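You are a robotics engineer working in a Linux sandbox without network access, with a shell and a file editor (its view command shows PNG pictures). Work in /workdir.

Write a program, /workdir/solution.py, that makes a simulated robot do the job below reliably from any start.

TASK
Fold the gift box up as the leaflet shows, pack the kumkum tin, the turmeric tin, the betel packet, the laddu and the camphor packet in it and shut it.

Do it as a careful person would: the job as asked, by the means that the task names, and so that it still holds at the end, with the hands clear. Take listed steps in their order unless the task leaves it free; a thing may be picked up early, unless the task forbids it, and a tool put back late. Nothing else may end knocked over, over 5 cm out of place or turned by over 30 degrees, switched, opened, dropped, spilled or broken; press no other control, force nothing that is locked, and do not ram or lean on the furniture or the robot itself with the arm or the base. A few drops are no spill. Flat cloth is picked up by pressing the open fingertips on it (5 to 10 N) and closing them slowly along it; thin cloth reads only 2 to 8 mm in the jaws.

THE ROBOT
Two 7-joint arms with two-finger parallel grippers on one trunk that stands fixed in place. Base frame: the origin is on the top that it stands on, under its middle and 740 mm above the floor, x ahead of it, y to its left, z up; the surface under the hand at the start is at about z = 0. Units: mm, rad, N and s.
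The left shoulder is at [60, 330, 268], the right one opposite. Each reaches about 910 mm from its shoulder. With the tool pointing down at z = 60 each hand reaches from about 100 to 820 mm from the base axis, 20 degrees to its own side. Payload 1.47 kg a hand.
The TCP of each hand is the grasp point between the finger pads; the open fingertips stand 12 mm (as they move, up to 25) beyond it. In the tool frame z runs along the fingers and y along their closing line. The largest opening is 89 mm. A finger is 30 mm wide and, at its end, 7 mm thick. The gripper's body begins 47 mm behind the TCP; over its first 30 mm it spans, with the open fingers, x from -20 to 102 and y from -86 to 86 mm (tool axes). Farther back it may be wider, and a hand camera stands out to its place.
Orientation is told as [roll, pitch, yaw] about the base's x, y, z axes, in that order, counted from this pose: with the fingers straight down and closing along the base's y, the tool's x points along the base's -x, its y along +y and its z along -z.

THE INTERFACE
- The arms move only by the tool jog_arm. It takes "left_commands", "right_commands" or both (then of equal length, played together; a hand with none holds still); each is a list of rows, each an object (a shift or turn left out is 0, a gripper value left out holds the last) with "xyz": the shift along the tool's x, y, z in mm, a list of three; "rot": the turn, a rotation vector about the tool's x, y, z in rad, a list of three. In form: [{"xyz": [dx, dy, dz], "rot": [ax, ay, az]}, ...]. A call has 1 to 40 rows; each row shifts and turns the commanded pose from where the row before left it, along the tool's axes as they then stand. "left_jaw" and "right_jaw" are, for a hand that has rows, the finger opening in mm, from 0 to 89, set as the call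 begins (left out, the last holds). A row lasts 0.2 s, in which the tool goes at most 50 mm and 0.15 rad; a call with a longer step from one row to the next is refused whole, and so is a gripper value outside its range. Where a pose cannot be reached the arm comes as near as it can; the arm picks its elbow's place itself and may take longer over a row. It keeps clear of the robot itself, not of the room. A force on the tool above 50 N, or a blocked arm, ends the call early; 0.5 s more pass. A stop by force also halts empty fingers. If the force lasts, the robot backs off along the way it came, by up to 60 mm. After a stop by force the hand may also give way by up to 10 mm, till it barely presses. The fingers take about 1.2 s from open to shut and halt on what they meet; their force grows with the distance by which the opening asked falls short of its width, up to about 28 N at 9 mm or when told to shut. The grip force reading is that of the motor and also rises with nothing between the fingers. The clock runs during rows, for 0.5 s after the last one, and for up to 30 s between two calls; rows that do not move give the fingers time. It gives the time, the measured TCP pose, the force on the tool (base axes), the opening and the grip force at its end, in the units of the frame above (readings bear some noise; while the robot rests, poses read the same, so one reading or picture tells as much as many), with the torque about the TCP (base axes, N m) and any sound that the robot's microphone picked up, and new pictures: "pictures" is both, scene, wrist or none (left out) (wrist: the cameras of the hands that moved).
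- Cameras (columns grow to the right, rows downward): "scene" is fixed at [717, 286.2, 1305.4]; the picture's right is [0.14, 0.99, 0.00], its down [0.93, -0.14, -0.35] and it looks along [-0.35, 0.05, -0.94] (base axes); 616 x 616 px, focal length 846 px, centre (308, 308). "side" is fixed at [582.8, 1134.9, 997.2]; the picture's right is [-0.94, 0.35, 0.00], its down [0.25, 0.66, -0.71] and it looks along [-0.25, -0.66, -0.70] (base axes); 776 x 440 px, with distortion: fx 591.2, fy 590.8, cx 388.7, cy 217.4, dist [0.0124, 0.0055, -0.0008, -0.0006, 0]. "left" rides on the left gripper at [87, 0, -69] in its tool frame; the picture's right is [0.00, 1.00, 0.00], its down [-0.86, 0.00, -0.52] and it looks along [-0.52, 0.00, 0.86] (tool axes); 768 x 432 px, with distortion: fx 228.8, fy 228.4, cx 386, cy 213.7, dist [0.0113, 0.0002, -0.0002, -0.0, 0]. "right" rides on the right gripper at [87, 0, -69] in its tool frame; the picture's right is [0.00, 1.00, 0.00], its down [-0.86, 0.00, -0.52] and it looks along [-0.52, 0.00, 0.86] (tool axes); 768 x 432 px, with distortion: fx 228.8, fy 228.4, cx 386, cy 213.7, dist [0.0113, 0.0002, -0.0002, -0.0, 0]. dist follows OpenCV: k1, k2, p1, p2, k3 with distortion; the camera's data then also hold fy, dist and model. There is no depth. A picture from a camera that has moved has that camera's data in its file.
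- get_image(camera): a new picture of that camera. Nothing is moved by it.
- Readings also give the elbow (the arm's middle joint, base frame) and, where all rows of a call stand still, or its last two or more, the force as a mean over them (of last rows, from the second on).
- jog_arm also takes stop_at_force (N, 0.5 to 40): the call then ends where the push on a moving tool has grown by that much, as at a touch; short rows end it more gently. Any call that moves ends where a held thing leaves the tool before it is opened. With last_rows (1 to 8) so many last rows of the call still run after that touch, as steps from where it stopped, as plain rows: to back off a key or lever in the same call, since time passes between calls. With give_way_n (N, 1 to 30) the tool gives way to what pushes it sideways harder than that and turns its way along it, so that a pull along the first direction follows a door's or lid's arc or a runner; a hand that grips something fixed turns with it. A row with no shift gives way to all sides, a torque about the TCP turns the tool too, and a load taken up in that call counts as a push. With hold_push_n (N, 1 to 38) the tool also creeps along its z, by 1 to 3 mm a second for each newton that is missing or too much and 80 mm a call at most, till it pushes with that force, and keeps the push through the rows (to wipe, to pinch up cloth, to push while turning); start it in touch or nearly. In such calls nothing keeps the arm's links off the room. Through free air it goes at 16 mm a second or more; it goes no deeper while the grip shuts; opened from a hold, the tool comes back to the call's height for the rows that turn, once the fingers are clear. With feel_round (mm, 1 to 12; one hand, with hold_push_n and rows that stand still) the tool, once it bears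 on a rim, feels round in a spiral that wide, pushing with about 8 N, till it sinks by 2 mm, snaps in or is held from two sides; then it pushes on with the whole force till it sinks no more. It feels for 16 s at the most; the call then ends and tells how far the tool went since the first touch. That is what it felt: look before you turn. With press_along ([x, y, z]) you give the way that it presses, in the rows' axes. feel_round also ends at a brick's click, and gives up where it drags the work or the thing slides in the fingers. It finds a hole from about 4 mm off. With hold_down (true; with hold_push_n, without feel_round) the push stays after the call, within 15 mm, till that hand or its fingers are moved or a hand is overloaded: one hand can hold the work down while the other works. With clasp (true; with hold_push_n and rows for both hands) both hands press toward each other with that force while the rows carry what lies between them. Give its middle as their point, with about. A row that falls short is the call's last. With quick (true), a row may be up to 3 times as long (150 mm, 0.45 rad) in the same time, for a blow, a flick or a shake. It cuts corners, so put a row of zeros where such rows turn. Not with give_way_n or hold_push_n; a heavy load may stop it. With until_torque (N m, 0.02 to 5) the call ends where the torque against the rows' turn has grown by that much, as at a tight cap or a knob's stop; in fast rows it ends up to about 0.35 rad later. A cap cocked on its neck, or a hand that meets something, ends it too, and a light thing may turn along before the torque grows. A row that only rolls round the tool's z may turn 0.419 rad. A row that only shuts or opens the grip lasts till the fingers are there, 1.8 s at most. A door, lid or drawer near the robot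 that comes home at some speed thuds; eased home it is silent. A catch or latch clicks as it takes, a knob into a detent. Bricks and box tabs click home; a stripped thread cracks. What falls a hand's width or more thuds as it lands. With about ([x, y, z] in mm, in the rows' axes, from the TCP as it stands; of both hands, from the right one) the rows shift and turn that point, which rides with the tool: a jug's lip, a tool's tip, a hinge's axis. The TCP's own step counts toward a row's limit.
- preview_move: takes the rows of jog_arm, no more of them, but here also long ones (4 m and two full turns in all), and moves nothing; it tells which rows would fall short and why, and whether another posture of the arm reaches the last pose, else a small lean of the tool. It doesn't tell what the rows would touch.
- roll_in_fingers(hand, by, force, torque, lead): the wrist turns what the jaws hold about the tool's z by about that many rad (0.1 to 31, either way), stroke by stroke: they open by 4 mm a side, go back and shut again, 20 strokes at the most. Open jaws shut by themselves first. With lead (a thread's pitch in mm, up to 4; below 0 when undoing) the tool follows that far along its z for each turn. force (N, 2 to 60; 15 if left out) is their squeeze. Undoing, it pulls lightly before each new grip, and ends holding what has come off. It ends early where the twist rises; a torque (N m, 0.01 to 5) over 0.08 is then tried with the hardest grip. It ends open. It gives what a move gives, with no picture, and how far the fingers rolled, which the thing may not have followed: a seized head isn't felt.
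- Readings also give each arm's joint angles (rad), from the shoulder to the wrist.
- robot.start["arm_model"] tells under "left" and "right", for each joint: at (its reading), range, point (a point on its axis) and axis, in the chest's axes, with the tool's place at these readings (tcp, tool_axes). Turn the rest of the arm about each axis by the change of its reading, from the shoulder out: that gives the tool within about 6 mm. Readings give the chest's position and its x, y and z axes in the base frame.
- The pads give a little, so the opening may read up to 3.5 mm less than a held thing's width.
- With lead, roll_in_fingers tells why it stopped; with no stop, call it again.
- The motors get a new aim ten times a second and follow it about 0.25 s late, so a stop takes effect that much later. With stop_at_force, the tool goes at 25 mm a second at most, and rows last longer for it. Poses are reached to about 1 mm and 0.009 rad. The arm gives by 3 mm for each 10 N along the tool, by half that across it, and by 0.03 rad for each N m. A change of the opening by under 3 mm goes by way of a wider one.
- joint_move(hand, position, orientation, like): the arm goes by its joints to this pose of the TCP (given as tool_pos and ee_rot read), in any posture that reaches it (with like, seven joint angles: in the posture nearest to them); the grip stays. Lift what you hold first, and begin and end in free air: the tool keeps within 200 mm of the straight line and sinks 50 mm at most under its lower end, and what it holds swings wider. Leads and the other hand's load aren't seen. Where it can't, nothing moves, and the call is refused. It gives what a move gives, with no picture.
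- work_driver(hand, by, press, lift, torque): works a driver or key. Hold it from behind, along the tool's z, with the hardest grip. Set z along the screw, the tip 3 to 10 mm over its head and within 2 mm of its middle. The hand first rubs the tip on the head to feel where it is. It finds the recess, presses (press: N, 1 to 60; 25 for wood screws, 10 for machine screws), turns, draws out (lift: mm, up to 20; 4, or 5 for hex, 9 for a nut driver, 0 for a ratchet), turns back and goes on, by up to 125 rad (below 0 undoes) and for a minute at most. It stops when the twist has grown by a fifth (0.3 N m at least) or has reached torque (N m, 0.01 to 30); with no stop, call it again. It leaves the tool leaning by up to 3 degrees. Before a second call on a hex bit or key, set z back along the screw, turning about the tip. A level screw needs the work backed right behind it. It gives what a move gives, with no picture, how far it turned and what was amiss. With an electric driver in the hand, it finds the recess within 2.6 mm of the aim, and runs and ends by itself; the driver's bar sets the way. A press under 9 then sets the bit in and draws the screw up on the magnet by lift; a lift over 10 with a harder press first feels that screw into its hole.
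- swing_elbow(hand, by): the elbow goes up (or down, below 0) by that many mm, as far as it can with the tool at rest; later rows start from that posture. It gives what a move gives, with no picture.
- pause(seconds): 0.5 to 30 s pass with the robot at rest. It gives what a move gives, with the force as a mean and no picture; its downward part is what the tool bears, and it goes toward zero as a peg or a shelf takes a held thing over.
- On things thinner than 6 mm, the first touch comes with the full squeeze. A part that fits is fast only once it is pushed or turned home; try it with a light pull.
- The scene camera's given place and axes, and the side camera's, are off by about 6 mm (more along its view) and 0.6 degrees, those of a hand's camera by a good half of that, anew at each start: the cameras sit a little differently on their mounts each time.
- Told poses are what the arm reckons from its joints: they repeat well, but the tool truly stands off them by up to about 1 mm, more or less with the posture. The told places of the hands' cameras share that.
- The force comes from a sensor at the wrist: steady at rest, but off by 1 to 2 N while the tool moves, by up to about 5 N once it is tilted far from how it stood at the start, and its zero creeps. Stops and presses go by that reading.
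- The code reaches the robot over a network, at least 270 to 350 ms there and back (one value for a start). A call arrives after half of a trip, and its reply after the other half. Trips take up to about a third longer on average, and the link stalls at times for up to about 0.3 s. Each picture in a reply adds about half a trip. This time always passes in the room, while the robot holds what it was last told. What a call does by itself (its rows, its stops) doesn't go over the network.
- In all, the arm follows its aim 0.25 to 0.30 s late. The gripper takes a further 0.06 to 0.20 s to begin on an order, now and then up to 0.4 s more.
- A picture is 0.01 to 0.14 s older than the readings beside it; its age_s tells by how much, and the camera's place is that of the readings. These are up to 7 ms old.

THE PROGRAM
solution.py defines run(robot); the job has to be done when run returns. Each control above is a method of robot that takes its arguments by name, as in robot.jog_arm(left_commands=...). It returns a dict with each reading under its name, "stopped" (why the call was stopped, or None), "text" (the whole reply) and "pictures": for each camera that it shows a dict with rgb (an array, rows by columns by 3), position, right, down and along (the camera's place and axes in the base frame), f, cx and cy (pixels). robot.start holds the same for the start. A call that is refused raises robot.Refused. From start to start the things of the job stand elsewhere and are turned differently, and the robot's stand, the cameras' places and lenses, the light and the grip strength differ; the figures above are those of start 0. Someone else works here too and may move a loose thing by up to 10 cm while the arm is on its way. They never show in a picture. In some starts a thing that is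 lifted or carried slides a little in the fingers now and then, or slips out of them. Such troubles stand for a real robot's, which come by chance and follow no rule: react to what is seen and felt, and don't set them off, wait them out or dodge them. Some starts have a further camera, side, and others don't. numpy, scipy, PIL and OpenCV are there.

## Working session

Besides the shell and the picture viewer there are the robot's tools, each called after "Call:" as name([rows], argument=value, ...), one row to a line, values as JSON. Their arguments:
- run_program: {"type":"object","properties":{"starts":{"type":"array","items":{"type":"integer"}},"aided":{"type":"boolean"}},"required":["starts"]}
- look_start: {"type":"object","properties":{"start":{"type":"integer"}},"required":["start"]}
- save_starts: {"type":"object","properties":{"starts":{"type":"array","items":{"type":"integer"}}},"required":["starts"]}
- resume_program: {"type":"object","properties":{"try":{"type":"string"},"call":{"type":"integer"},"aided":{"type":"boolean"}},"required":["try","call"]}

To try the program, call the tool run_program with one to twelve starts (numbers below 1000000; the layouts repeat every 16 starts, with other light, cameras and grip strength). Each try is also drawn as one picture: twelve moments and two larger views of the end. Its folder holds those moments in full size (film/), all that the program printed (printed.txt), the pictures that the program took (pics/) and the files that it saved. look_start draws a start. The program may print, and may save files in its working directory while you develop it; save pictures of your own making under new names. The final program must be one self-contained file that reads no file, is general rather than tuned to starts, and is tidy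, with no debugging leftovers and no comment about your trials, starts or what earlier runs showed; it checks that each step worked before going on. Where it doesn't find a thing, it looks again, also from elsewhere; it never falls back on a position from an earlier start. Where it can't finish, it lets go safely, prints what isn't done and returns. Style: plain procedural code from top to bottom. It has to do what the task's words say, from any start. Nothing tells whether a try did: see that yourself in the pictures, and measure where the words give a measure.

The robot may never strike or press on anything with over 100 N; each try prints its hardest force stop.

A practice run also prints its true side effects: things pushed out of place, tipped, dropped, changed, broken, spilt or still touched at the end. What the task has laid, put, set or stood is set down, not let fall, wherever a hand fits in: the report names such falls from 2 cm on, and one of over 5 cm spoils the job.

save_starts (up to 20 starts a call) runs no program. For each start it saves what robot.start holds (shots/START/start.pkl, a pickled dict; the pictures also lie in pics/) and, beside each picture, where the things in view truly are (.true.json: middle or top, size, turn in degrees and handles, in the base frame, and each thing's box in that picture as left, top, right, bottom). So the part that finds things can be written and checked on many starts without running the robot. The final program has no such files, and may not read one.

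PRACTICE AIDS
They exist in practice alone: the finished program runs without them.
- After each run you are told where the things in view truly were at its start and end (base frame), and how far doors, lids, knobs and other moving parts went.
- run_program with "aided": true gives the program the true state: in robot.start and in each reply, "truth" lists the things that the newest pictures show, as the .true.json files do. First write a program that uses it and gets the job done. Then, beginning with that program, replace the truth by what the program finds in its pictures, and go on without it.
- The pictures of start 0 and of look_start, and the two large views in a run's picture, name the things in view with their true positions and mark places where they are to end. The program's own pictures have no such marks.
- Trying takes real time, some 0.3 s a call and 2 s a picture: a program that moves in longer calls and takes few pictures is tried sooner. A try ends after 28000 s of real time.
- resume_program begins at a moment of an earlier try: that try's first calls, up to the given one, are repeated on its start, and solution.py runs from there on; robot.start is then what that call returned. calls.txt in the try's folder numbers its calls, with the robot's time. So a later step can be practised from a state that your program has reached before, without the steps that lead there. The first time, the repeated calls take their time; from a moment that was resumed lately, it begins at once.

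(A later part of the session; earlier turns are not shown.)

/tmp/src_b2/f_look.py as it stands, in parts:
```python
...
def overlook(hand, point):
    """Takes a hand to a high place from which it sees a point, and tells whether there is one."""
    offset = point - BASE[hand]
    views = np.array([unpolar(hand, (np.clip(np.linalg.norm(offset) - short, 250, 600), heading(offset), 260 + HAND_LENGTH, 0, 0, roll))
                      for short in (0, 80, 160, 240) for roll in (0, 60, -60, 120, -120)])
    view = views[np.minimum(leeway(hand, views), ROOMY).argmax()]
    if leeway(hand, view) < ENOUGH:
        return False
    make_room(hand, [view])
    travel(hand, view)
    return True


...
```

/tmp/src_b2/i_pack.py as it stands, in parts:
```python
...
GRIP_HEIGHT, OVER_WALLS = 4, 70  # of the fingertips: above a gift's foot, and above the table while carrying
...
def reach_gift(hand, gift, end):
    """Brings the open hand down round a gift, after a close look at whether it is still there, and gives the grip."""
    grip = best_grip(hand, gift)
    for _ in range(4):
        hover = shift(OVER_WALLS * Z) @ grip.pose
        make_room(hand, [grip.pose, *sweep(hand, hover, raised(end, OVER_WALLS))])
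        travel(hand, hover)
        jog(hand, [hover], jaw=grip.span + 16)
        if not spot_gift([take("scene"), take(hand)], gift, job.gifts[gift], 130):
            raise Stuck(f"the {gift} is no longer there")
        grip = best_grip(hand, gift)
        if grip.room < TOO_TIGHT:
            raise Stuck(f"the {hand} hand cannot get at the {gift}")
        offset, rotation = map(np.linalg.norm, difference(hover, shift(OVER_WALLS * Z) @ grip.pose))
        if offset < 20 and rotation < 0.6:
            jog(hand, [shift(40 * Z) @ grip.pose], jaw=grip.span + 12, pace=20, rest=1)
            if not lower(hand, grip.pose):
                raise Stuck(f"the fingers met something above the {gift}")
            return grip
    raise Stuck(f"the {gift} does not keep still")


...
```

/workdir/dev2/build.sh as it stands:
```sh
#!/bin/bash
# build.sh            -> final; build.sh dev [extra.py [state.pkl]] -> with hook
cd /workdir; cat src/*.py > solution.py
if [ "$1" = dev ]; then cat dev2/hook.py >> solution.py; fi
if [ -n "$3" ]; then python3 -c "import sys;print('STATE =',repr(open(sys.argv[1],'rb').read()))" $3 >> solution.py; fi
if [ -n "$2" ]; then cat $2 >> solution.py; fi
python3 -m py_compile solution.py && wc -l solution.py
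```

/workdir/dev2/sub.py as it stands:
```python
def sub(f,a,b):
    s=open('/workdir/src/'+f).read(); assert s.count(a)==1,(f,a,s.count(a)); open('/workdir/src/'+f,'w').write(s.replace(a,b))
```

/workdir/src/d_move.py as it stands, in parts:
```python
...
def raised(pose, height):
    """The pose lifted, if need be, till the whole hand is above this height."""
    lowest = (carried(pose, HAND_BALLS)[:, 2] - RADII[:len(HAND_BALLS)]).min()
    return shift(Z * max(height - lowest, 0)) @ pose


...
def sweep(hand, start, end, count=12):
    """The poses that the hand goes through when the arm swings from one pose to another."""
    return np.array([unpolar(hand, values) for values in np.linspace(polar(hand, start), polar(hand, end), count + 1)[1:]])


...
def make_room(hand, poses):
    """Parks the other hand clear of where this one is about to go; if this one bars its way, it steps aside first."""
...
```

```bash
cd /workdir; pkill -f dev2/mock.py; python3 - <<'E'
exec(open('dev2/sub.py').read())
sub('f_look.py','make_room(hand, [view])','make_room(hand, view[None])')
sub('i_pack.py','make_room(hand, [grip.pose, *sweep(hand, hover, raised(end, OVER_WALLS))])','make_room(hand, np.array([grip.pose, *sweep(hand, hover, raised(end, OVER_WALLS))]))')
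E
grep -n "make_room" src/*.py
(OMP_NUM_THREADS=1 python3 dev2/mock.py 10 3 6 0 4 2 5 9 > /tmp/m1.txt 2>&1 &) ; (OMP_NUM_THREADS=1 python3 dev2/mock.py 1 8 12 13 7 11 14 15 > /tmp/m2.txt 2>&1 &) ; cat src/b_vision.py
```

```text
src/d_move.py:189:def make_room(hand, poses):
src/f_look.py:58:    make_room(hand, view[None])
src/g_fold.py:110:    make_room(choice.hand, np.array([*keys, *onward]))
src/i_pack.py:77:        make_room(hand, np.array([grip.pose, *sweep(hand, hover, raised(end, OVER_WALLS))]))
# ---------------------------------------------------------------- pictures

CAMERAS = ("scene", "left", "right")
MOUNT_SPREAD = np.repeat([5.0, 0.5, 3.0, 0.3, 3.0, 0.3], 3)  # each camera's shift and turn on its mount


def prepared(name, picture):
    """Adds the colour measures that do not depend on brightness to a picture, and where the arms are."""
    rgb = cv2.GaussianBlur(picture["rgb"].astype(np.float32), (0, 0), 0.7) + 6
    red, green = np.log(rgb[..., 0] / rgb[..., 1]), np.log(rgb[..., 1] / rgb[..., 2])
    return dict(picture, name=name, red=red, green=green, yellow=green - np.abs(red), light=rgb.max(2),
                arms=[posture(hand, measured(hand))[2] for hand in HANDS])


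def take(name):
    return prepared(name, job.robot.get_image(camera=name)["pictures"][name])


def camera(picture, mounts=None):
    """The place and the axes of a picture's camera, corrected for how it sits on its mount."""
    at = 6 * CAMERAS.index(picture["name"])
    mount = (job.mounts if mounts is None else mounts)[at:at + 6]
    axes = np.stack([picture["right"], picture["down"], picture["along"]], 1)
    return picture["position"] + axes @ mount[:3], axes @ Rotation.from_rotvec(np.radians(mount[3:])).as_matrix()


def project(picture, points, mounts=None):
    position, axes = camera(picture, mounts)
    local = (points - position) @ axes
    flat = local[..., :2] / np.maximum(local[..., 2:], 5)
    flat = flat * lens(picture, flat)
    return flat * (picture["f"], picture.get("fy", picture["f"])) + (picture["cx"], picture["cy"])


def lens(picture, flat):
    k1, k2 = picture.get("dist", (0, 0))[:2]
    square = np.minimum(dot(flat, flat), 4)[..., None]
    return 1 + k1 * square + k2 * square ** 2


def unproject(picture, pixels, z):
    """The points at height z that these pixels show."""
    position, axes = camera(picture)
    flat = (np.asarray(pixels, float) - (picture["cx"], picture["cy"])) / (picture["f"], picture.get("fy", picture["f"]))
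    flat = flat / lens(picture, flat / lens(picture, flat))
    rays = flat @ axes[:, :2].T + axes[:, 2]
    return position + rays * ((z - position[2]) / np.minimum(rays[..., 2], -1e-3))[..., None]


def sample(image, pixels, outside=0.0):
    """The image's values at an n x m x 2 array of pixels."""
    parts = [cv2.remap(image, np.clip(part, -9, 9999).astype(np.float32), None, cv2.INTER_LINEAR, borderValue=outside)
             for part in np.array_split(pixels, len(pixels) // 30000 + 1)]
    return np.concatenate(parts)


def blobs(mask, least):
    """The middles of a mask's patches, largest first."""
    _, _, stats, middles = cv2.connectedComponentsWithStats(mask.astype(np.uint8))
    areas = stats[1:, cv2.CC_STAT_AREA]
    return middles[1:][[k for k in np.argsort(-areas) if areas[k] >= least]]


def best_spot(merit, spots, steps):
    """The spot (x, y, yaw) of the highest merit, searched among spots and then about the best in finer steps."""
    for step in steps:
        spots = (spots[np.argsort(-merit(spots))[:4], None] + lattice(*[range(-2, 3)] * 3) * step).reshape(-1, 3)
    merits = merit(spots)
    return spots[merits.argmax()], merits.max()


def match(pictures, images, inside, outside, spots, steps):
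    """The spot where the images are set at a thing's inside points and clear at its outside points; each scores up to 1."""
    def merit(spots):
        return sum(sign * sample(image, project(picture, carried(placed(spots), points))).mean(1)
                   for picture, image in zip(pictures, images) for sign, points in ((1, inside), (-1, outside)))

    return best_spot(merit, spots, steps)


# ---------------------------------------------------------------- finding the box

def outlines(picture, spot, folds, mounts=None):
    """The mask of where the box would be in a picture."""
    mask = np.zeros(picture["yellow"].shape, np.float32)
    for panel in panel_corners(folds):
        outline = project(picture, carried(placed(spot), panel), mounts)
        cv2.fillPoly(mask, [np.int32(np.clip(outline, -9999, 9999) * 8)], 1, shift=3)
    return mask


def evidence(picture):
    """How much each pixel speaks for or against card; the dark ones and those behind an arm tell nothing."""
    against = np.float32(picture["light"] > 40)
    for balls in picture["arms"]:
        depths = (balls - picture["position"]) @ picture["along"]
        pixels = np.int32(np.clip(project(picture, balls), -9999, 9999)).tolist()
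        for k in np.flatnonzero(np.minimum(depths[:-1], depths[1:]) > 100):
            cv2.line(against, pixels[k], pixels[k + 1], 0, int(2.2 * RADII[k] * picture["f"] / depths[k]) + 1)
    return np.where(picture["yellow"] > 0.55, 1, -0.6 * against)


def search_box(pictures, folds, near=None):
    """A rough spot of the box, searched near a spot or else about the largest yellow patches."""
    images = [(picture["yellow"] > 0.55).astype(np.float32) for picture in pictures]
    corners = panel_corners(folds)
    inside = np.concatenate([0.8 * panel + 0.2 * panel.mean(0) for panel in corners] + [[panel.mean(0) for panel in corners]])
    shadow = np.zeros((700, 700), np.uint8)
    for panel in corners:
        cv2.fillPoly(shadow, [np.int32(panel[:, :2] + 350)], 1)
    border = cv2.findContours(cv2.dilate(shadow, np.ones((33, 33))), cv2.RETR_EXTERNAL, cv2.CHAIN_APPROX_NONE)[0][0]
    outside = np.pad(border[::28, 0] - 350.0, ((0, 0), (0, 1)))
    if near is None:
        middles = np.concatenate([unproject(picture, blobs(image, 1000)[:2], 20) for picture, image in zip(pictures, images)])
        spots = middles[:, None] * (1, 1, 0) + lattice(range(-140, 141, 20), range(-140, 141, 20), range(0, 360, 10))
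        spots = np.unique(np.round(spots.reshape(-1, 3) / (20, 20, 10)), axis=0) * (20, 20, 10)
    else:
        spots = near + lattice(range(-120, 121, 15), range(-120, 121, 15), range(-35, 36, 7))
    return match(pictures, images, inside, outside, spots, [(7, 7, 3), (2, 2, 1)])[0] if len(spots) else None


def box_rims(state):
    """The rims of all panels in the base frame: points, points 1 mm along, and points on the card's face."""
    poses = panel_poses(dict(zip(HINGES, state[3:])))
    rims = [[carried(poses[name], points + offset) for offset in (0, along, Z * CARD / 2)]
            for name, (points, along) in RIMS.items()]
    return carried(placed(state[:3]), np.concatenate(rims, 1))


def box_edges(picture, state, mounts, reach):
    """Follows the box's expected silhouette and finds the yellow edge within reach pixels of it.

    Gives the rim points found, their outward normals, where along these they belong, and at how many points
    the yellow goes on beyond the silhouette.
    """
    pixels, ahead, face = project(picture, box_rims(state), mounts)
    normals = unit(ahead - pixels)[:, ::-1] * (1, -1)
    covered = outlines(picture, state[:3], dict(zip(HINGES, state[3:])), mounts)
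    beside = sample(covered, pixels[:, None] + normals[:, None] * [[-7], [-3], [3], [7]], 0.5)
    outward = np.sign(beside[:, :2].sum(1) - beside[:, 2:].sum(1))
    sought = np.flatnonzero(np.abs(beside[:, :2].sum(1) - beside[:, 2:].sum(1)) > 1.9)
    if len(sought) == 0:
        return sought, np.zeros((0, 2)), np.zeros(0), 0
    normals = (normals * outward[:, None])[sought]
    thickness = np.abs(dot((face - pixels)[sought], normals))
    steps = np.arange(-reach - 3, reach + 4)
    lines = pixels[sought, None] + normals[:, None] * (thickness[:, None] + steps)[..., None]
    yellow = np.clip(sample(picture["yellow"], lines), 0.1, 0.8)
    drop = yellow[:, :-6] + yellow[:, 1:-5] - yellow[:, 5:-1] - yellow[:, 6:]
    best = (drop - 0.01 * np.abs(steps[3:-3])).argmax(1)
    window = np.take_along_axis(yellow, best[:, None] + np.arange(7), 1)
    inner, outer = window[:, 0], window[:, 6]
    edge = steps[best] + ((window[:, 1:6] - outer[:, None]).sum(1) / np.maximum(inner - outer, 0.1)) + 0.5
    lit = np.take_along_axis(sample(picture["light"], lines), best[:, None] + 6, 1)[:, 0] > 32
    found = (inner > 0.55) & (inner - outer > 0.3) & lit
    goals = dot(pixels[sought], normals) + edge
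    return sought[found], normals[found], goals[found], np.sum(yellow[:, reach + 6] > 0.55)


def fit_box(pictures, spot, folds):
    """Fits the box's spot, its hinge angles and the cameras' mounts to the yellow edges in the pictures."""
    expected = np.concatenate([spot, [folds[name] for name in HINGES], job.mounts])
    spread = np.array([40, 40, 20] + [4 if name in job.settled else 8 if abs(folds[name]) > 5 else 1 for name in HINGES])
    size = len(spread)
    prior = np.zeros((len(expected),) * 2)
    prior[:size, :size] = np.diag(spread ** -2.0)
    prior[size:, size:] = job.mount_weight
    values = expected.copy()
    for reach in (14, 14, 9, 6, 4, 3, 3):
        edges = [box_edges(picture, values[:size], values[size:], reach) for picture in pictures]

        def misses(trial):
            points = box_rims(trial[:size])[0]
            return np.concatenate([dot(project(picture, points[index], trial[size:]), normals) - goals
                                   for picture, (index, normals, goals, _) in zip(pictures, edges)])

        miss = misses(values)
        slopes = np.stack([(misses(values + step) - miss) / 0.05 for step in 0.05 * np.eye(len(values))], 1)
        change = np.zeros(len(values))
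        for _ in range(4):
            trust = 1 / (1 + ((miss + slopes @ change) / (0.25 * reach)) ** 2) ** 2 / (0.7 * reach) ** 2
            weight = slopes.T @ (slopes * trust[:, None]) + prior
            change = np.linalg.solve(weight, prior @ (expected - values) - slopes.T @ (trust * miss))
        values += change
    doubt = np.linalg.inv(weight)
    hits = np.sum(np.abs(miss + slopes @ change) < 1.2)
    return SimpleNamespace(
        spot=values[:3], folds=dict(zip(HINGES, values[3:size])), mounts=values[size:],
        mount_weight=np.linalg.inv(doubt[size:, size:]), doubt=np.sqrt(np.diag(doubt))[:size],
        hits=hits, share=hits / (hits + 2 * sum(edge[3] for edge in edges) + 10))


# ---------------------------------------------------------------- finding the leaflet and the board

def on_leaflet(cells):
    """Points of the leaning sheet, given across it and up it from its foot, in the leaflet's frame."""
    return np.array([(u, t * sin(LEAFLET_TILT) - 90, t * cos(LEAFLET_TILT) + 4) for u, t in cells])


def find_leaflet(pictures):
    """The leaflet's spot, by its two rows of four yellow drawings above a row of two."""
    drawings = [(u, t) for u in (-153, -51, 51, 153) for t in (130, 214)] + [(-102, 45), (102, 45)]
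    inside = on_leaflet([(u + du, t + dt) for u, t in drawings for du, dt in ((-20, -6), (20, 6), (0, 14), (0, -14))])
    outside = on_leaflet([(u, t) for u in (-204, -102, 0, 102, 204) for t in (90, 130, 172, 214, 256)]
                         + [(u, t) for u in (-153, -51, 51, 153) for t in (90, 172, 270)]
                         + [(u, 45) for u in (-185, -20, 20, 185)])
    images = [np.clip((picture["yellow"] - 0.15) / 0.25, 0, 1) for picture in pictures]
    spots = []
    for picture in pictures:
        middles = blobs((picture["yellow"] > 0.33) & (picture["light"] > 40), 150)[:14]
        for drawing in on_leaflet(drawings):
            for yaw in range(0, 360, 5):
                spots.append((unproject(picture, middles, drawing[2]) - carried(turn(Z, yaw), [drawing])) * (1, 1, 0) + Z * yaw)
    spots = np.concatenate(spots)
    if len(spots) == 0:
        return None, 0
    return match(pictures, images, inside, outside, spots, [(6, 6, 2), (2, 2, 1)])


def purple(picture):
    return (picture["green"] < -0.15) & (picture["red"] > 0.08) & (picture["red"] < 0.55)


def find_board(pictures):
    images = [purple(picture).astype(np.float32) for picture in pictures]
    middles = np.concatenate([unproject(picture, blobs(image, 300)[:1], BOARD_TOP) for picture, image in zip(pictures, images)])
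    if len(middles) == 0:
        return None, 0
    spots = middles[:, None] * (1, 1, 0) + lattice(range(-80, 81, 16), range(-80, 81, 16), range(0, 180, 10))
    inside = np.concatenate([rim(rectangle(-80 + k, 80 - k, -120 + k, 120 - k), 20, BOARD_TOP)[0] for k in (6, 30)])
    outside = rim(rectangle(-88, 88, -128, 128), 20, BOARD_TOP)[0]
    return match(pictures, images, inside, outside, spots.reshape(-1, 3), [(5, 5, 3), (2, 2, 1)])


def find_room_bearing(picture, leaflet):
    """The direction of the table's edges and the walls: that of the long straight lines, near the leaflet's own."""
    cells = lattice(range(-700, 701, 4), range(-1000, 301, 4), [0]).reshape(351, -1, 3)
    plain = cv2.erode(np.uint8((picture["yellow"] < 0.33) & ~purple(picture)), np.ones((9, 9)))
    sheet = on_leaflet(rectangle(-230, 230, -20, 320))
    cv2.fillPoly(plain, [np.int32(np.clip(project(picture, carried(placed(leaflet), sheet)), -9999, 9999))], 0)
    scores = {}
    for yaw in leaflet[2] + np.arange(-15, 16):
        pixels = project(picture, carried(placed([*leaflet[:2], yaw]), cells))
        shade = np.log(sample(picture["light"], pixels, 1.0))
        valid = cv2.erode(sample(np.float32(plain), pixels), np.ones((5, 5))) > 0.99
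        lines = [(np.clip(np.gradient(shade, axis=axis), -0.04, 0.04) * valid).sum(1 - axis) for axis in (0, 1)]
        scores[yaw] = sum((np.diff(line) ** 2).sum() for line in lines)
    return max(scores, key=scores.get)


def find_seam(pictures):
    """Where along the room the brown side table ends, or None if that cannot be seen."""
    along, across = np.arange(-job.table[2] - 300, job.table[0], 5), np.arange(30 - job.table[3], job.table[1] - 30, 10)
    cells = (lattice(along, across) @ job.room_axes[:, :2].T).reshape(len(along), -1, 3)
    steps = np.zeros((len(along) - 12, len(across)))
    for picture in pictures:
        pixels = project(picture, cells)
        red, green = (sample(picture[measure], pixels, -1.0) for measure in ("red", "green"))
        brown, pale = (red > 0.22) & (green > 0.1) & (green < 0.6), (np.abs(red) < 0.17) & (green > 0.1) & (green < 0.5)
        steps = np.maximum(steps, brown[:-12] & brown[4:-8] & pale[8:-4] & pale[12:])
    counts = np.convolve(steps.sum(1), np.ones(3) / 3, "same")
    return along[counts.argmax() + 6] if counts.max() >= 12 else None


# ---------------------------------------------------------------- finding the gifts

def tint(picture, gift):
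    """How much each pixel has of a gift's colour, passing over its lettering and leaving out the leaflet."""
    def ramp(measure, none, full):
        return np.clip((picture[measure] - none) / (full - none), 0, 1)

    colour = ramp("light", 15, 30) * {
        "kumkum tin": lambda: ramp("red", 0.4, 0.56) * ramp("green", 0.7, 0.45) * ramp("green", -0.25, -0.1),
        "turmeric tin": lambda: ramp("green", 0.45, 0.75) * ramp("red", 0.4, 0.28) * ramp("red", -0.15, 0)
        * (1 - cv2.dilate(outlines(picture, job.spot, job.folds), np.ones((7, 7)))),
        "betel packet": lambda: ramp("red", -0.03, -0.22) * ramp("green", 0.05, 0.2),
        "laddu": lambda: ramp("red", 0.26, 0.38) * ramp("green", 0.45, 0.7),
        "camphor packet": lambda: ramp("green", 0.32, 0.04) * ramp("green", -0.25, -0.1) * ramp("red", 0.24, 0.14)
        * ramp("red", -0.24, -0.14) * ramp("light", 40, 70),
    }[gift]()
    sheet = carried(job.leaflet, on_leaflet(rectangle(-235, 235, -25, 330)))
    if ((sheet - picture["position"]) @ picture["along"]).min() > 20:
        cv2.fillPoly(colour, [np.int32(np.clip(project(picture, sheet), -9999, 9999))], 0)
    return cv2.morphologyEx(colour, cv2.MORPH_CLOSE, np.ones((5, 5)))


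def gift_outline(gift, margin=0):
    """Points round a gift's foot, so far outside it."""
    length, width, _ = np.array(GIFTS[gift][0]) / 2 + margin
    if "packet" in gift:
        return np.array([(length * x, width * y, 0) for x, y, _ in rim(rectangle(-1, 1, -1, 1), 0.5)[0]])
    return np.array([(length * cos(angle), width * sin(angle), 0) for angle in np.arange(0, 360, 22.5)])


def within(frame, points, half_width, half_depth):
    return (np.abs(carried(np.linalg.inv(frame), points * (1, 1, 0))[:, :2]) < (half_width, half_depth)).all(1)


def gift_poses(spots):
    """The poses of gifts at these spots, their feet on the board, on the box's floor or on the table."""
    poses = placed(spots)
    poses[:, 2, 3] = np.select([within(job.board, spots, 80, 120), within(placed(job.spot), spots, SIDE_X, WALL_Y)], [BOARD_TOP, CARD])
    return poses


def find_gift(pictures, gift, near, reach):
    """The spot within reach of a point where the pictures best show the gift's silhouette in its colour, and the score."""
    images, height = [tint(picture, gift) for picture in pictures], GIFTS[gift][0][2]
    levels = (0.4 * height, 0.6 * height) if gift == "laddu" else (0, height)

    def merit(spots):
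        poses = gift_poses(spots)
        return sum(weight * np.minimum(*[sample(image, project(picture, carried(poses, gift_outline(gift, margin) + z * Z))) for z in levels]).mean(1)
                   for picture, image in zip(pictures, images) for margin, weight in ((-9, 0.4), (-3, 0.6), (3, -0.6), (8, -0.4)))

    around = np.arange(-reach, reach + 1, 7)
    spots = lattice(around + near[0], around + near[1], range(0, 180, 30 if "packet" in gift else 180))
    tops = gift_poses(spots)[:, None, :3, 3] + Z * levels[1]
    likely = sum(sample(cv2.blur(image, (5, 5)), project(picture, tops))[:, 0] for picture, image in zip(pictures, images)) > 0.25
    likely &= ~within(job.leaflet, spots, LEAFLET_WIDTH / 2 + 20, LEAFLET_DEPTH / 2 + 20) & (on_table(tops) > -150)
    return best_spot(merit, spots[likely], [(2.5, 2.5, 7), (0.8, 0.8, 2)]) if likely.any() else (None, 0)
```

```bash
sleep 200; cat /tmp/m1.txt /tmp/m2.txt | cut -c1-900
```

```text
10 t52 calls 111 rows 424 [P z323 g528 l-79] lift:r43 [P z323 g528 l-79] crease:r31 [P z323 g528 l-79] lift:r25 [P z323 g528 l-79] move(rsi n5>[ 529. -618.  -67.]) [P z323 g528 l-79] crease:r39 [P z323 g528 l-79] ear:r106 [P z323 g528 l-79] ear:r82 [P z323 g528 l-79] ear:r66 [P z323 g528 l-79] ear:r11 [P z323 g528 l-79] tipf:r39 [P z323 g119 l-79] CARRY(rsi n67>[366.  43.  90.]) [P z323 g232 l-79] FRONT:r31 [P z323 g135 l-79] tipb:r39 [P z323 g186 l-79] move(rfr n4>[411.  -2.  90.]) [P z323 g286 l-79] WING:r31 WING:l16 FLAP:l42 kum:r29/46 tur:r83/51 bet:r63/60 lad:r66/57 cam:r76/63 [P z560 g236 l32] move(rfr n14>[ 351.   28. -180.]) [P z560 g253 l32] SHUT:r40 [P z560 g252 l32] press:r88
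3 t72 calls 116 rows 429 [P z323 g528 l-60] lift:r53 [P z323 g528 l-60] move(rsi n7>[ 443. -698.  -48.]) [P z323 g528 l-60] crease:r37 [P z323 g528 l-60] lift:r27 [P z323 g528 l-60] move(rsi n5>[ 473. -698.  -78.]) [P z323 g528 l-60] crease:r43 [P z323 g528 l-60] ear:r74 [P z323 g528 l-60] ear:r76 [P z323 g528 l-60] ear:r71 [P z323 g528 l-60] move(rsi n3>[ 456. -674.  -85.]) [P z323 g528 l-60] ear:r40 [P z323 g528 l-60] move(rsi n3>[ 475. -653.  -78.]) [P z323 g528 l-60] tipf:r41 [P z323 g336 l-60] CARRY(rsi n61>[370. -53.  80.]) [P z323 g326 l-60] FRONT:r35 [P z323 g189 l-60] tipb:r44 [P z323 g333 l-60] WING:r12 [P z323 g283 l-60] move(rfr n2>[385. -53.  87.]) WING:l40 FLAP:l40 kum:r51/51 tur:r70/34 bet:r64/61 lad:r61/54 cam:r75/62 [P z560 g340 l32] move(rsi n11>[415. -53.  12.]) SHUT:l35 press:l64
6 t68 calls 120 rows 488 lift:l44 crease:l49 lift:l17 crease:l33 ear:l52 ear:l98 ear:l41 ear:l16 tipf:l38 CARRY(lsi n35>[ 289.  -15. -165.]) FRONT:l14 move(rfr n8>[ 259.   90. -157.]) tipb:r39 move(rfr n6>[ 289.   15. -135.]) WING:r40 move(rfr n14>[289. -30. -45.]) WING:l30 FLAP:r25 kum:l54/29L20 tur:l71/54 bet:l59/30 lad:l64/26 cam:l71/58 move(rfr n4>[274. -15. -67.]) SHUT:l22 press:l71
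1 t34 calls 129 rows 464 [P z323 g412 l-89] lift:l41 [P z323 g348 l-89] crease:l30 [P z323 g326 l-89] lift:l40 [P z323 g350 l-89] crease:l30 [P z323 g434 l-89] ear:l41 ear:r56 move(rsi n14>[338. 229. 128.]) ear:r35 ear:r10 move(rsi n5>[314. 228. 136.]) tipf:l25 move(rsi n2>[329. 228. 128.]) FRONT:l13 tipb:l40 move(lfr n4>[374. 273. 128.]) WING:l34 move(lsi n13>[404. 243.  38.]) WING:r28 FLAP:r28 kum:l47/91 tur:l55/71 bet:l51/60 lad:l50/78 cam:l54/39L20 move(rsi n7>[329. 243.   8.]) SHUT:l37 press:l81
8 t42 calls 135 rows 471 move(rfl n5>[ 269.  318. -127.]) lift:l17 move(lsi n17>[329. 213. 128.]) crease:r19 lift:r10 crease:r22 ear:r39 [P z560 g300 l74] ear:l39 [P z560 g430 l74] ear:l33 move(rsi n3>[354. 201. 129.]) ear:r25 tipf:l21 move(rsi n4>[329. 200. 120.]) FRONT:l26 tipb:l47 move(lfr n7>[419. 245. 120.]) WING:l39 move(lfr n13>[404. 215.  30.]) WING:r41 FLAP:r43 kum:l47/27 tur:l57/51 bet:l50/60 lad:l51/81 cam:l35/107 move(rfr n5>[344. 245.  16.]) SHUT:l36 press:l80
12 t26 calls 120 rows 412 [P z323 g381 l-76] lift:l0 [P z323 g360 l-76] move(lsi n18>[336. 236. 116.]) [P z323 g345 l-76] crease:l22 [P z323 g425 l-76] lift:l12 move(rsi n4>[351. 206. 124.]) crease:r30 ear:l50 ear:l63 ear:r17 ear:r10 tipf:l11 FRONT:l25 tipb:l41 WING:l24 move(rsi n13>[397. 233.  34.]) WING:r38 FLAP:r41 kum:l46/82 tur:l29/89 bet:l51/58 lad:l49/79 cam:l50/113 move(rfr n5>[382. 248.   4.]) SHUT:l37 press:l80
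13 t32 calls 140 rows 460 [P z323 g441 l-103] lift:l40 [P z323 g384 l-103] crease:l42 [P z323 g348 l-103] lift:l42 [P z323 g368 l-103] crease:l41 [P z323 g361 l-103] ear:l36 [P z323 g528 l-103] ear:l34 move(rsi n11>[305. 207. 132.]) ear:l35 move(rsi n2>[335. 209. 133.]) ear:r10 move(rsi n4>[308. 238. 140.]) tipf:l27 move(rsi n3>[323. 223. 132.]) FRONT:l8 tipb:l34 move(lfr n5>[368. 283. 132.]) WING:l25 move(lsi n15>[383. 238.  35.]) WING:r23 FLAP:r23 kum:l46/70 tur:l52/70 bet:l36/41 lad:l48/80 cam:l55/35 move(rfr n7>[308. 238.   5.]) SHUT:l35 press:l65
7 t59 calls 127 rows 461 move(lfl n3>[159. -62. -93.]) lift:l22 crease:l17 move(rsi n13>[ 264.  -77. -176.]) lift:r25 crease:r37 ear:r51 ear:r44 ear:r49 move(rsi n4>[ 269.  -44. -175.]) ear:l26 tipf:l26 move(rsi n7>[ 259. -123. -176.]) FRONT:l16 tipb:r30 move(rsi n23>[349.  27. 102.]) WING:l22 move(rfr n8>[334. -78.  72.]) WING:r26 FLAP:r26 kum:r47/34L20 tur:r62/32L10 bet:r48/59 lad:r53/34 cam:r63/66 move(rsi n10>[304. -78.   4.]) SHUT:l36 press:r80
```

```bash
cd /workdir; dev2/build.sh; python3 -m pyflakes solution.py 2>&1 | head; for i in $(seq 30); do pgrep -f dev2/mock.py >/dev/null || break; sleep 5; done; (tail -n +4 /tmp/m1.txt; tail -n +6 /tmp/m2.txt) | sed 's/\[P z323[^]]*\] //g' | cut -c1-700
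```

```text
1957 solution.py
python3.13: No module named pyflakes
0 t33 calls 129 rows 474 lift:r3 move(rsi n25>[235. 180.  56.]) crease:r33 lift:l23 crease:l23 ear:l39 ear:r42 move(rsi n12>[244. 103. 130.]) [P z560 g227 l74] ear:l41 move(rsi n5>[303. 134. 131.]) ear:r18 move(rsi n3>[292. 163. 123.]) tipf:r9 move(rsi n8>[217.  73. 130.]) FRONT:r20 move(rfr n11>[352. 223. 123.]) tipb:l34 WING:l25 move(rsi n19>[337. 148.  18.]) WING:r13 FLAP:r14 kum:l46/36 tur:l29/30 bet:l48/60 lad:l47/71 cam:l53/93 move(rfr n5>[292. 148.   3.]) SHUT:l26 press:l80
4 t41 calls 152 rows 663 move(rfl n12>[202.  79. 166.]) lift:r20 crease:l23 move(rsi n23>[ 367. -206. -149.]) lift:l26 crease:l39 ear:l55 ear:r46 move(rsi n18>[ 414. -221.   70.]) ear:r36 ear:r35 move(rsi n6>[ 338. -220.   61.]) tipf:r45 FRONT:r25 tipb:r37 WING:r16 move(rfr n9>[ 443. -235.  113.]) [P z560 g181 l35] WING:l26 [P z560 g300 l35] FLAP:l26 move(rfr n10>[ 368. -175.   46.]) kum:l77/51 tur:l34/57 bet:l54/39 lad:l77/51 cam:l69/54 [P z560 g195 l35] SHUT:l14 [P z560 g217 l35] press:l83
2 t49 calls 128 rows 482 move(lfl n6>[162.   1. -82.]) lift:r14 crease:r12 move(lsi n17>[282. -89.   0.]) lift:r30 crease:r40 ear:r44 ear:r62 ear:r25 move(rsi n15>[ 349. -269.   54.]) ear:r43 move(rsi n4>[ 334. -298.   46.]) tipf:r23 move(rsi n4>[ 349. -268.   53.]) FRONT:r21 tipb:r13 WING:r14 move(rsi n15>[ 244. -103.  -14.]) WING:r26 FLAP:r26 kum:r47/34 tur:r51/34 bet:l50/35L20 lad:l70/26L10 cam:l82/23 move(rsi n4>[289. -88.   0.]) SHUT:l35 press:r80
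5 t50 calls 130 rows 517 move(lfl n8>[ 302. -132.   90.]) lift:l42 crease:l42 lift:r26 crease:r33 ear:r42 ear:r46 ear:r28 ear:l11 move(rsi n16>[ 285. -117. -172.]) tipf:r35 FRONT:l16 tipb:r28 move(rfr n14>[ 285.   78. -165.]) WING:l26 move(rfr n6>[ 270.    3. -135.]) WING:r30 FLAP:l26 kum:r30/54 tur:r30/51 bet:r30/31L10 lad:r30/29 cam:r30/27L20 move(rfr n7>[ 285.   63. -180.]) SHUT:r38 press:l44
11 t40 calls 153 rows 460 move(rfl n4>[171.  91. 127.]) lift:r16 move(rsi n7>[261. 121. 112.]) crease:r24 lift:r14 crease:r21 ear:r24 ear:r44 ear:l48 move(rsi n4>[298.  92. 120.]) ear:r21 move(rsi n13>[199.  30. 180.]) tipf:r17 move(rsi n7>[214.  60. 142.]) FRONT:r20 move(rfr n5>[214.  75. 172.]) tipb:l23 CARRY(rfr n16>[214. 135. -76.]) WING:r27 move(rsi n11>[ 244.  120. -150.]) WING:l19 FLAP:l19 kum:l33/69 tur:l33/62 bet:l33/27L30 lad:l33/106 cam:l28/20L20 move(rsi n21>[259.  90.  -0.]) SHUT:l14 press:l27
14 t59 calls 130 rows 530 lift:l48 crease:l34 move(rsi n7>[ 319. -127.   74.]) lift:l34 crease:l39 ear:l39 ear:l43 ear:l63 ear:l30 move(rsi n17>[ 275. -124. -174.]) tipf:r52 FRONT:l17 tipb:r63 move(rfr n18>[ 290.  131. -158.]) WING:l22 move(rfr n10>[ 275.   -4. -136.]) WING:r35 FLAP:l27 kum:r57/31L20 tur:r49/25L20 bet:r57/51 lad:r57/19 cam:r53/52 move(rfr n7>[305.  -4. 179.]) SHUT:r38 press:r55
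15 t66 calls 124 rows 518 lift:r38 crease:r21 lift:r35 crease:r21 ear:r45 ear:r19 move(rsi n10>[ 338. -160.   67.]) ear:r50 ear:l40 move(rsi n18>[ 347. -108. -166.]) tipf:r34 FRONT:l17 tipb:r11 move(rfr n9>[ 347.   -3. -106.]) WING:r33 move(rfr n10>[ 287.   -3. -173.]) WING:l28 FLAP:l28 kum:r63/35L10 tur:r51/51 bet:r68/58 lad:r56/52 cam:r58/64 move(rfr n6>[347. -48. 172.]) SHUT:r35 press:r43
```

```bash
cd /workdir; pkill -f dev2/mock.py; dev2/build.sh; tail -5 solution.py; cp -r src /tmp/src_b3; cp solution.py /tmp/solution_b3.py
```

```text
1957 solution.py
        do_steps()
    except Stuck as trouble:
        undone = ["fold the box"] * int(job.folds["flap"] < 35) + [f"pack the {gift}" for gift in GIFTS if gift not in job.packed]
        print(f"Gave up, as {trouble}. Not done: {', '.join(undone + ['shut the lid'])}.")
```

Call:
run_program(starts=[128,129,131,132,134,135,136,137,138,140,141,142])

```text
start 128: the program ran to its end; ended at 1221 s after 658 calls; force stops 0; side effects: none; picture: runs/113_start128/film.png
truly, at the start (base frame, mm): gift box middle [175.0, 240.0, 2.0], turned -132.0 degrees; kumkum tin middle [404.0, 382.0, 19.0], turned -67.0 degrees; gift box inside top [177.0, 239.0, 3.0], turned -132.0 degrees; turmeric tin middle [456.0, 318.0, 19.0], turned -63.0 degrees; betel packet middle [533.0, 470.0, 19.0], turned -55.0 degrees; laddu middle [493.0, 392.0, 24.0], turned -59.0 degrees; camphor packet middle [584.0, 399.0, 19.0], turned -51.0 degrees; gift box leaflet middle [451.0, -33.0, 133.0], turned -132.0 degrees; purple felt board middle [493.0, 392.0, 5.0], turned -57.0 degrees; gift box lid flap middle [365.0, 71.0, 2.0], turned to 0.0 degrees (shut 90.0, open 0.0); gift box lid middle [305.0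, 124.0, 2.0], turned to -0.0 degrees (shut 90.0, open 0.0); gift box right lid wing middle [230.0, 36.0, 2.0], turned to 0.0 degrees (shut 90.0, open 0.0); gift box left back ear middle [327.0, 275.0, 2.0], turned to 0.0 degrees (shut 90.0, open 0.0); gift box left lid wing middle [385.0, 209.0, 2.0], turned to 0.0 degrees (shut 90.0, open 0.0); gift box left side middle [260.0, 335.0, 2.0], turned to 0.0 degrees (shut 90.0, open 0.0); gift box back wall middle [242.0, 180.0, 2.0], turned to -0.0 degrees (shut 90.0, open 0.0)
truly, at the end (base frame, mm): gift box middle [291.0, 154.0, 2.0], turned 6.0 degrees; kumkum tin middle [234.0, 168.0, 13.0], turned 171.0 degrees; gift box inside top [291.0, 155.0, 3.0], turned 6.0 degrees; turmeric tin middle [341.0, 184.0, 13.0], turned -126.0 degrees; betel packet middle [257.0, 124.0, 13.0], turned -174.0 degrees; laddu middle [287.0, 180.0, 18.0], turned -107.0 degrees; camphor packet middle [328.0, 132.0, 13.0], turned 6.0 degrees; gift box wall top middle [297.0, 93.0, 53.0], turned to 90.0 degrees (shut 90.0, open 0.0); gift box lid middle [290.0, 161.0, 51.0], turned to 93.7 degrees (shut 90.0, open 0.0); gift box lid flap middle [296.0, 101.0, 29.0], turned to 86.0 degrees (shut 90.0, open 0.0); gift box inner wall middle [297.0, 97.0, 27.0], turned to 89.2 degrees (shut 90.0, open 0.0); gift box front wall middle [298.0, 89.0, 27.0], turned to 89.4 degrees (shut 90.0, open 0.0); gift box left front ear middle [225.0, 86.0, 27.0], turned to 89.6 degrees (shut 90.0, open 0.0); gift box left lid wing middle [195.0, 148.0, 32.0], turned to 91.9 degrees (shut 90.0, open 0.0); gift box right lid wing middle [387.0, 168.0, 32.0], turned to 91.4 degrees (shut 90.0, open 0.0); gift box back wall middle [284.0, 218.0, 27.0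], turned to 87.6 degrees (shut 90.0, open 0.0)
truly, parts that move: gift box lid flap turns from 90 (shut) to 0 (open) degrees: 0 at the start, -1.5 to 115.4 on the way, 86 at the end; gift box lid turns from 90 (shut) to 0 (open) degrees: -0 at the start, -2.4 to 93.7 on the way, 93.7 at the end; gift box right lid wing turns from 90 (shut) to 0 (open) degrees: 0 at the start, 0 to 161 on the way, 91.4 at the end; gift box left back ear turns from 90 (shut) to 0 (open) degrees: 0 at the start, -13.7 to 150.5 on the way, 89.4 at the end; gift box left lid wing turns from 90 (shut) to 0 (open) degrees: 0 at the start, 0 to 161.7 on the way, 91.9 at the end; gift box left side turns from 90 (shut) to 0 (open) degrees: 0 at the start, 0 to 142.8 on the way, 89.5 at the end; gift box back wall turns from 90 (shut) to 0 (open) degrees: -0 at the start, -1.6 to 90.5 on the way, 87.6 at the end; gift box left front ear turns from 90 (shut) to 0 (open) degrees: -0 at the start, -13.5 to 147.9 on the way, 89.6 at the end
Trying again, as the right hand could not press firmly.
Trying again, as the fingers met something above the camphor packet.

start 129: the program ran to its end; ended at 1703 s after 974 calls; force stops 0; side effects: none; picture: runs/113_start129/film.png
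truly, at the start (base frame, mm): gift box middle [267.0, 213.0, 2.0], turned 53.0 degrees; kumkum tin middle [552.0, 585.0, 19.0], turned 152.0 degrees; gift box inside top [265.0, 214.0, 3.0], turned 53.0 degrees; turmeric tin middle [471.0, 602.0, 19.0], turned 156.0 degrees; betel packet middle [507.0, 435.0, 19.0], turned 164.0 degrees; laddu middle [490.0, 521.0, 24.0], turned 160.0 degrees; camphor packet middle [423.0, 458.0, 19.0], turned 168.0 degrees; gift box leaflet middle [458.0, -7.0, 133.0], turned -129.0 degrees; purple felt board middle [490.0, 521.0, 5.0], turned 162.0 degrees; gift box right side middle [343.0, 315.0, 2.0], turned to 0.0 degrees (shut 90.0, open 0.0); gift box right back ear middle [271.0, 369.0, 2.0], turned to 0.0 degrees (shut 90.0, open 0.0); gift box right front ear middle [415.0, 261.0, 2.0], turned to -0.0 degrees (shut 90.0, open 0.0); gift box inner wall middle [384.0, 125.0, 2.0], turned to -0.0 degrees (shut 90.0, open 0.0); gift box right lid wing middle [194.0, 412.0, 2.0], turned to 0.0 degrees (shut 90.0, open 0.0); gift box wall top middle [362.0, 142.0, 2.0], turned to -0.0 degrees (shut 90.0, open 0.0); gift box front wall middle [339.0, 160.0, 2.0], turned to -0.0 degrees (shut 90.0, open 0.0)
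truly, at the end (base frame, mm): gift box middle [324.0, 221.0, 2.0], turned 11.0 degrees; kumkum tin middle [365.0, 249.0, 13.0], turned 60.0 degrees; gift box inside top [324.0, 223.0, 3.0], turned 11.0 degrees; turmeric tin middle [400.0, 259.0, 13.0], turned 90.0 degrees; betel packet middle [293.0, 189.0, 13.0], turned -169.0 degrees; laddu middle [419.0, 388.0, 15.0], turned 143.0 degrees; camphor packet middle [422.0, 458.0, 19.0], turned 166.0 degrees; gift box left lid wing middle [199.0, 352.0, 73.0], turned to 89.3 degrees (shut 90.0, open 0.0); gift box left back ear middle [240.0, 269.0, 27.0], turned to 85.4 degrees (shut 90.0, open 0.0); gift box left side middle [224.0, 202.0, 27.0], turned to 89.6 degrees (shut 90.0, open 0.0); gift box wall top middle [336.0, 161.0, 52.0], turned to 91.2 degrees (shut 90.0, open 0.0); gift box lid middle [293.0, 378.0, 56.0], turned to 6.1 degrees (shut 90.0, open 0.0); gift box lid flap middle [284.0, 427.0, 109.0], turned to 57.5 degrees (shut 90.0, open 0.0); gift box back wall middle [307.0, 307.0, 13.0], turned to 26.4 degrees (shut 90.0, open 0.0); gift box left front ear middle [265.0, 147.0, 27.0], turned to 89.6 degrees (shut 90.0, open 0.0); gift box inner wall middle [335.0, 165.0, 27.0], turned to 88.0 degrees (shut 90.0, open 0.0)
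truly, parts that move: gift box right side turns from 90 (shut) to 0 (open) degrees: 0 at the start, 0 to 149.8 on the way, 90 at the end; gift box right back ear turns from 90 (shut) to 0 (open) degrees: 0 at the start, -31.2 to 149.5 on the way, 84.8 at the end; gift box right front ear turns from 90 (shut) to 0 (open) degrees: -0 at the start, -31 to 147.7 on the way, 89.6 at the end; gift box inner wall turns from 90 (shut) to 0 (open) degrees: -0 at the start, -0 to 108.5 on the way, 88 at the end; gift box right lid wing turns from 90 (shut) to 0 (open) degrees: 0 at the start, 0 to 162.1 on the way, 92 at the end; gift box wall top turns from 90 (shut) to 0 (open) degrees: -0 at the start, -0 to 97.2 on the way, 91.2 at the end; gift box front wall turns from 90 (shut) to 0 (open) degrees: -0 at the start, -0 to 90.9 on the way, 89.4 at the end; gift box back wall turns from 90 (shut) to 0 (open) degrees: -0 at the start, -1.7 to 79.1 on the way, 26.4 at the end
Trying again, as the right hand stopped short: out of reach.
Trying again, as the left hand stopped short: stopped in row 16 (left hand): the held thing left the tool; the commanded pose is now the measured one.
Trying again, as the fingers met something above the betel packet.
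Trying again, as the fingers met something above the betel packet.
Trying again, as the fingers met something above the betel packet.
Trying again, as the fingers met something above the betel packet.
Trying again, as something is in the way of a gift.
Trying again, as something is in the way of a gift.
Trying again, as something is in the way of a gift.
Trying again, as something is in the way of a gift.
Trying again, as the fingers met something above the betel packet.
Trying again, as the left hand stopped short: stopped in row 16 (left hand): the held thing left the tool; the commanded pose is now the measured one.
Trying again, as the fingers met something above the laddu.
Trying again, as the left hand missed the laddu.
Trying again, as the fingers met something above the laddu.
Trying again, as the fingers met something above the laddu.
Gave up, as the right hand stopped short: out of reach. Not done: pack the laddu, pack the camphor packet, shut the lid.

start 131: the program ran to its end; ended at 1137 s after 571 calls; force stops 0; side effects: none; picture: runs/113_start131/film.png
truly, at the start (base frame, mm): gift box middle [503.0, -683.0, 2.0], turned -18.0 degrees; kumkum tin middle [337.0, -252.0, 19.0], turned -122.0 degrees; gift box inside top [503.0, -681.0, 3.0], turned -18.0 degrees; turmeric tin middle [314.0, -331.0, 19.0], turned -118.0 degrees; betel packet middle [483.0, -306.0, 19.0], turned -110.0 degrees; laddu middle [397.0, -318.0, 24.0], turned -114.0 degrees; camphor packet middle [455.0, -389.0, 19.0], turned -106.0 degrees; gift box left lid wing middle [448.0, -478.0, 2.0], turned to 0.0 degrees (shut 90.0, open 0.0); gift box left back ear middle [410.0, -559.0, 2.0], turned to 0.0 degrees (shut 90.0, open 0.0); gift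 box left side middle [382.0, -643.0, 2.0], turned to 0.0 degrees (shut 90.0, open 0.0); purple felt board middle [397.0, -318.0, 5.0], turned -112.0 degrees; gift box lid middle [557.0, -517.0, 2.0], turned to -0.0 degrees (shut 90.0, open 0.0); gift box back wall middle [530.0, -598.0, 2.0], turned to -0.0 degrees (shut 90.0, open 0.0); gift box lid flap middle [582.0, -441.0, 2.0], turned to -0.0 degrees (shut 90.0, open 0.0); gift box left front ear middle [354.0, -729.0, 2.0], turned to -0.0 degrees (shut 90.0, open 0.0); gift box front wall middle [475.0, -768.0, 2.0], turned to -0.0 degrees (shut 90.0, open 0.0)
truly, at the end (base frame, mm): gift box middle [443.0, -73.0, 2.0], turned 20.0 degrees; kumkum tin middle [386.0, -68.0, 13.0], turned -169.0 degrees; gift box inside top [442.0, -71.0, 3.0], turned 20.0 degrees; turmeric tin middle [485.0, -25.0, 13.0], turned -144.0 degrees; betel packet middle [420.0, -109.0, 13.0], turned -160.0 degrees; laddu middle [436.0, -47.0, 18.0], turned -142.0 degrees; camphor packet middle [487.0, -84.0, 13.0], turned -159.0 degrees; gift box wall top middle [464.0, -130.0, 53.0], turned to 89.7 degrees (shut 90.0, open 0.0); gift box lid middle [441.0, -68.0, 50.0], turned to 93.6 degrees (shut 90.0, open 0.0); gift box inner wall middle [462.0, -127.0, 28.0], turned to 89.5 degrees (shut 90.0, open 0.0); gift box lid flap middle [461.0, -123.0, 25.0], turned to 86.4 degrees (shut 90.0, open 0.0); gift box front wall middle [465.0, -134.0, 27.0], turned to 89.4 degrees (shut 90.0, open 0.0); gift box right front ear middle [532.0, -106.0, 27.0], turned to 89.6 degrees (shut 90.0, open 0.0); gift box left front ear middle [395.0, -155.0, 27.0], turned to 89.6 degrees (shut 90.0, open 0.0); gift box back wall middle [421.0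, -12.0, 27.0], turned to 89.3 degrees (shut 90.0, open 0.0); gift box right lid wing middle [533.0, -37.0, 31.0], turned to 91.4 degrees (shut 90.0, open 0.0)
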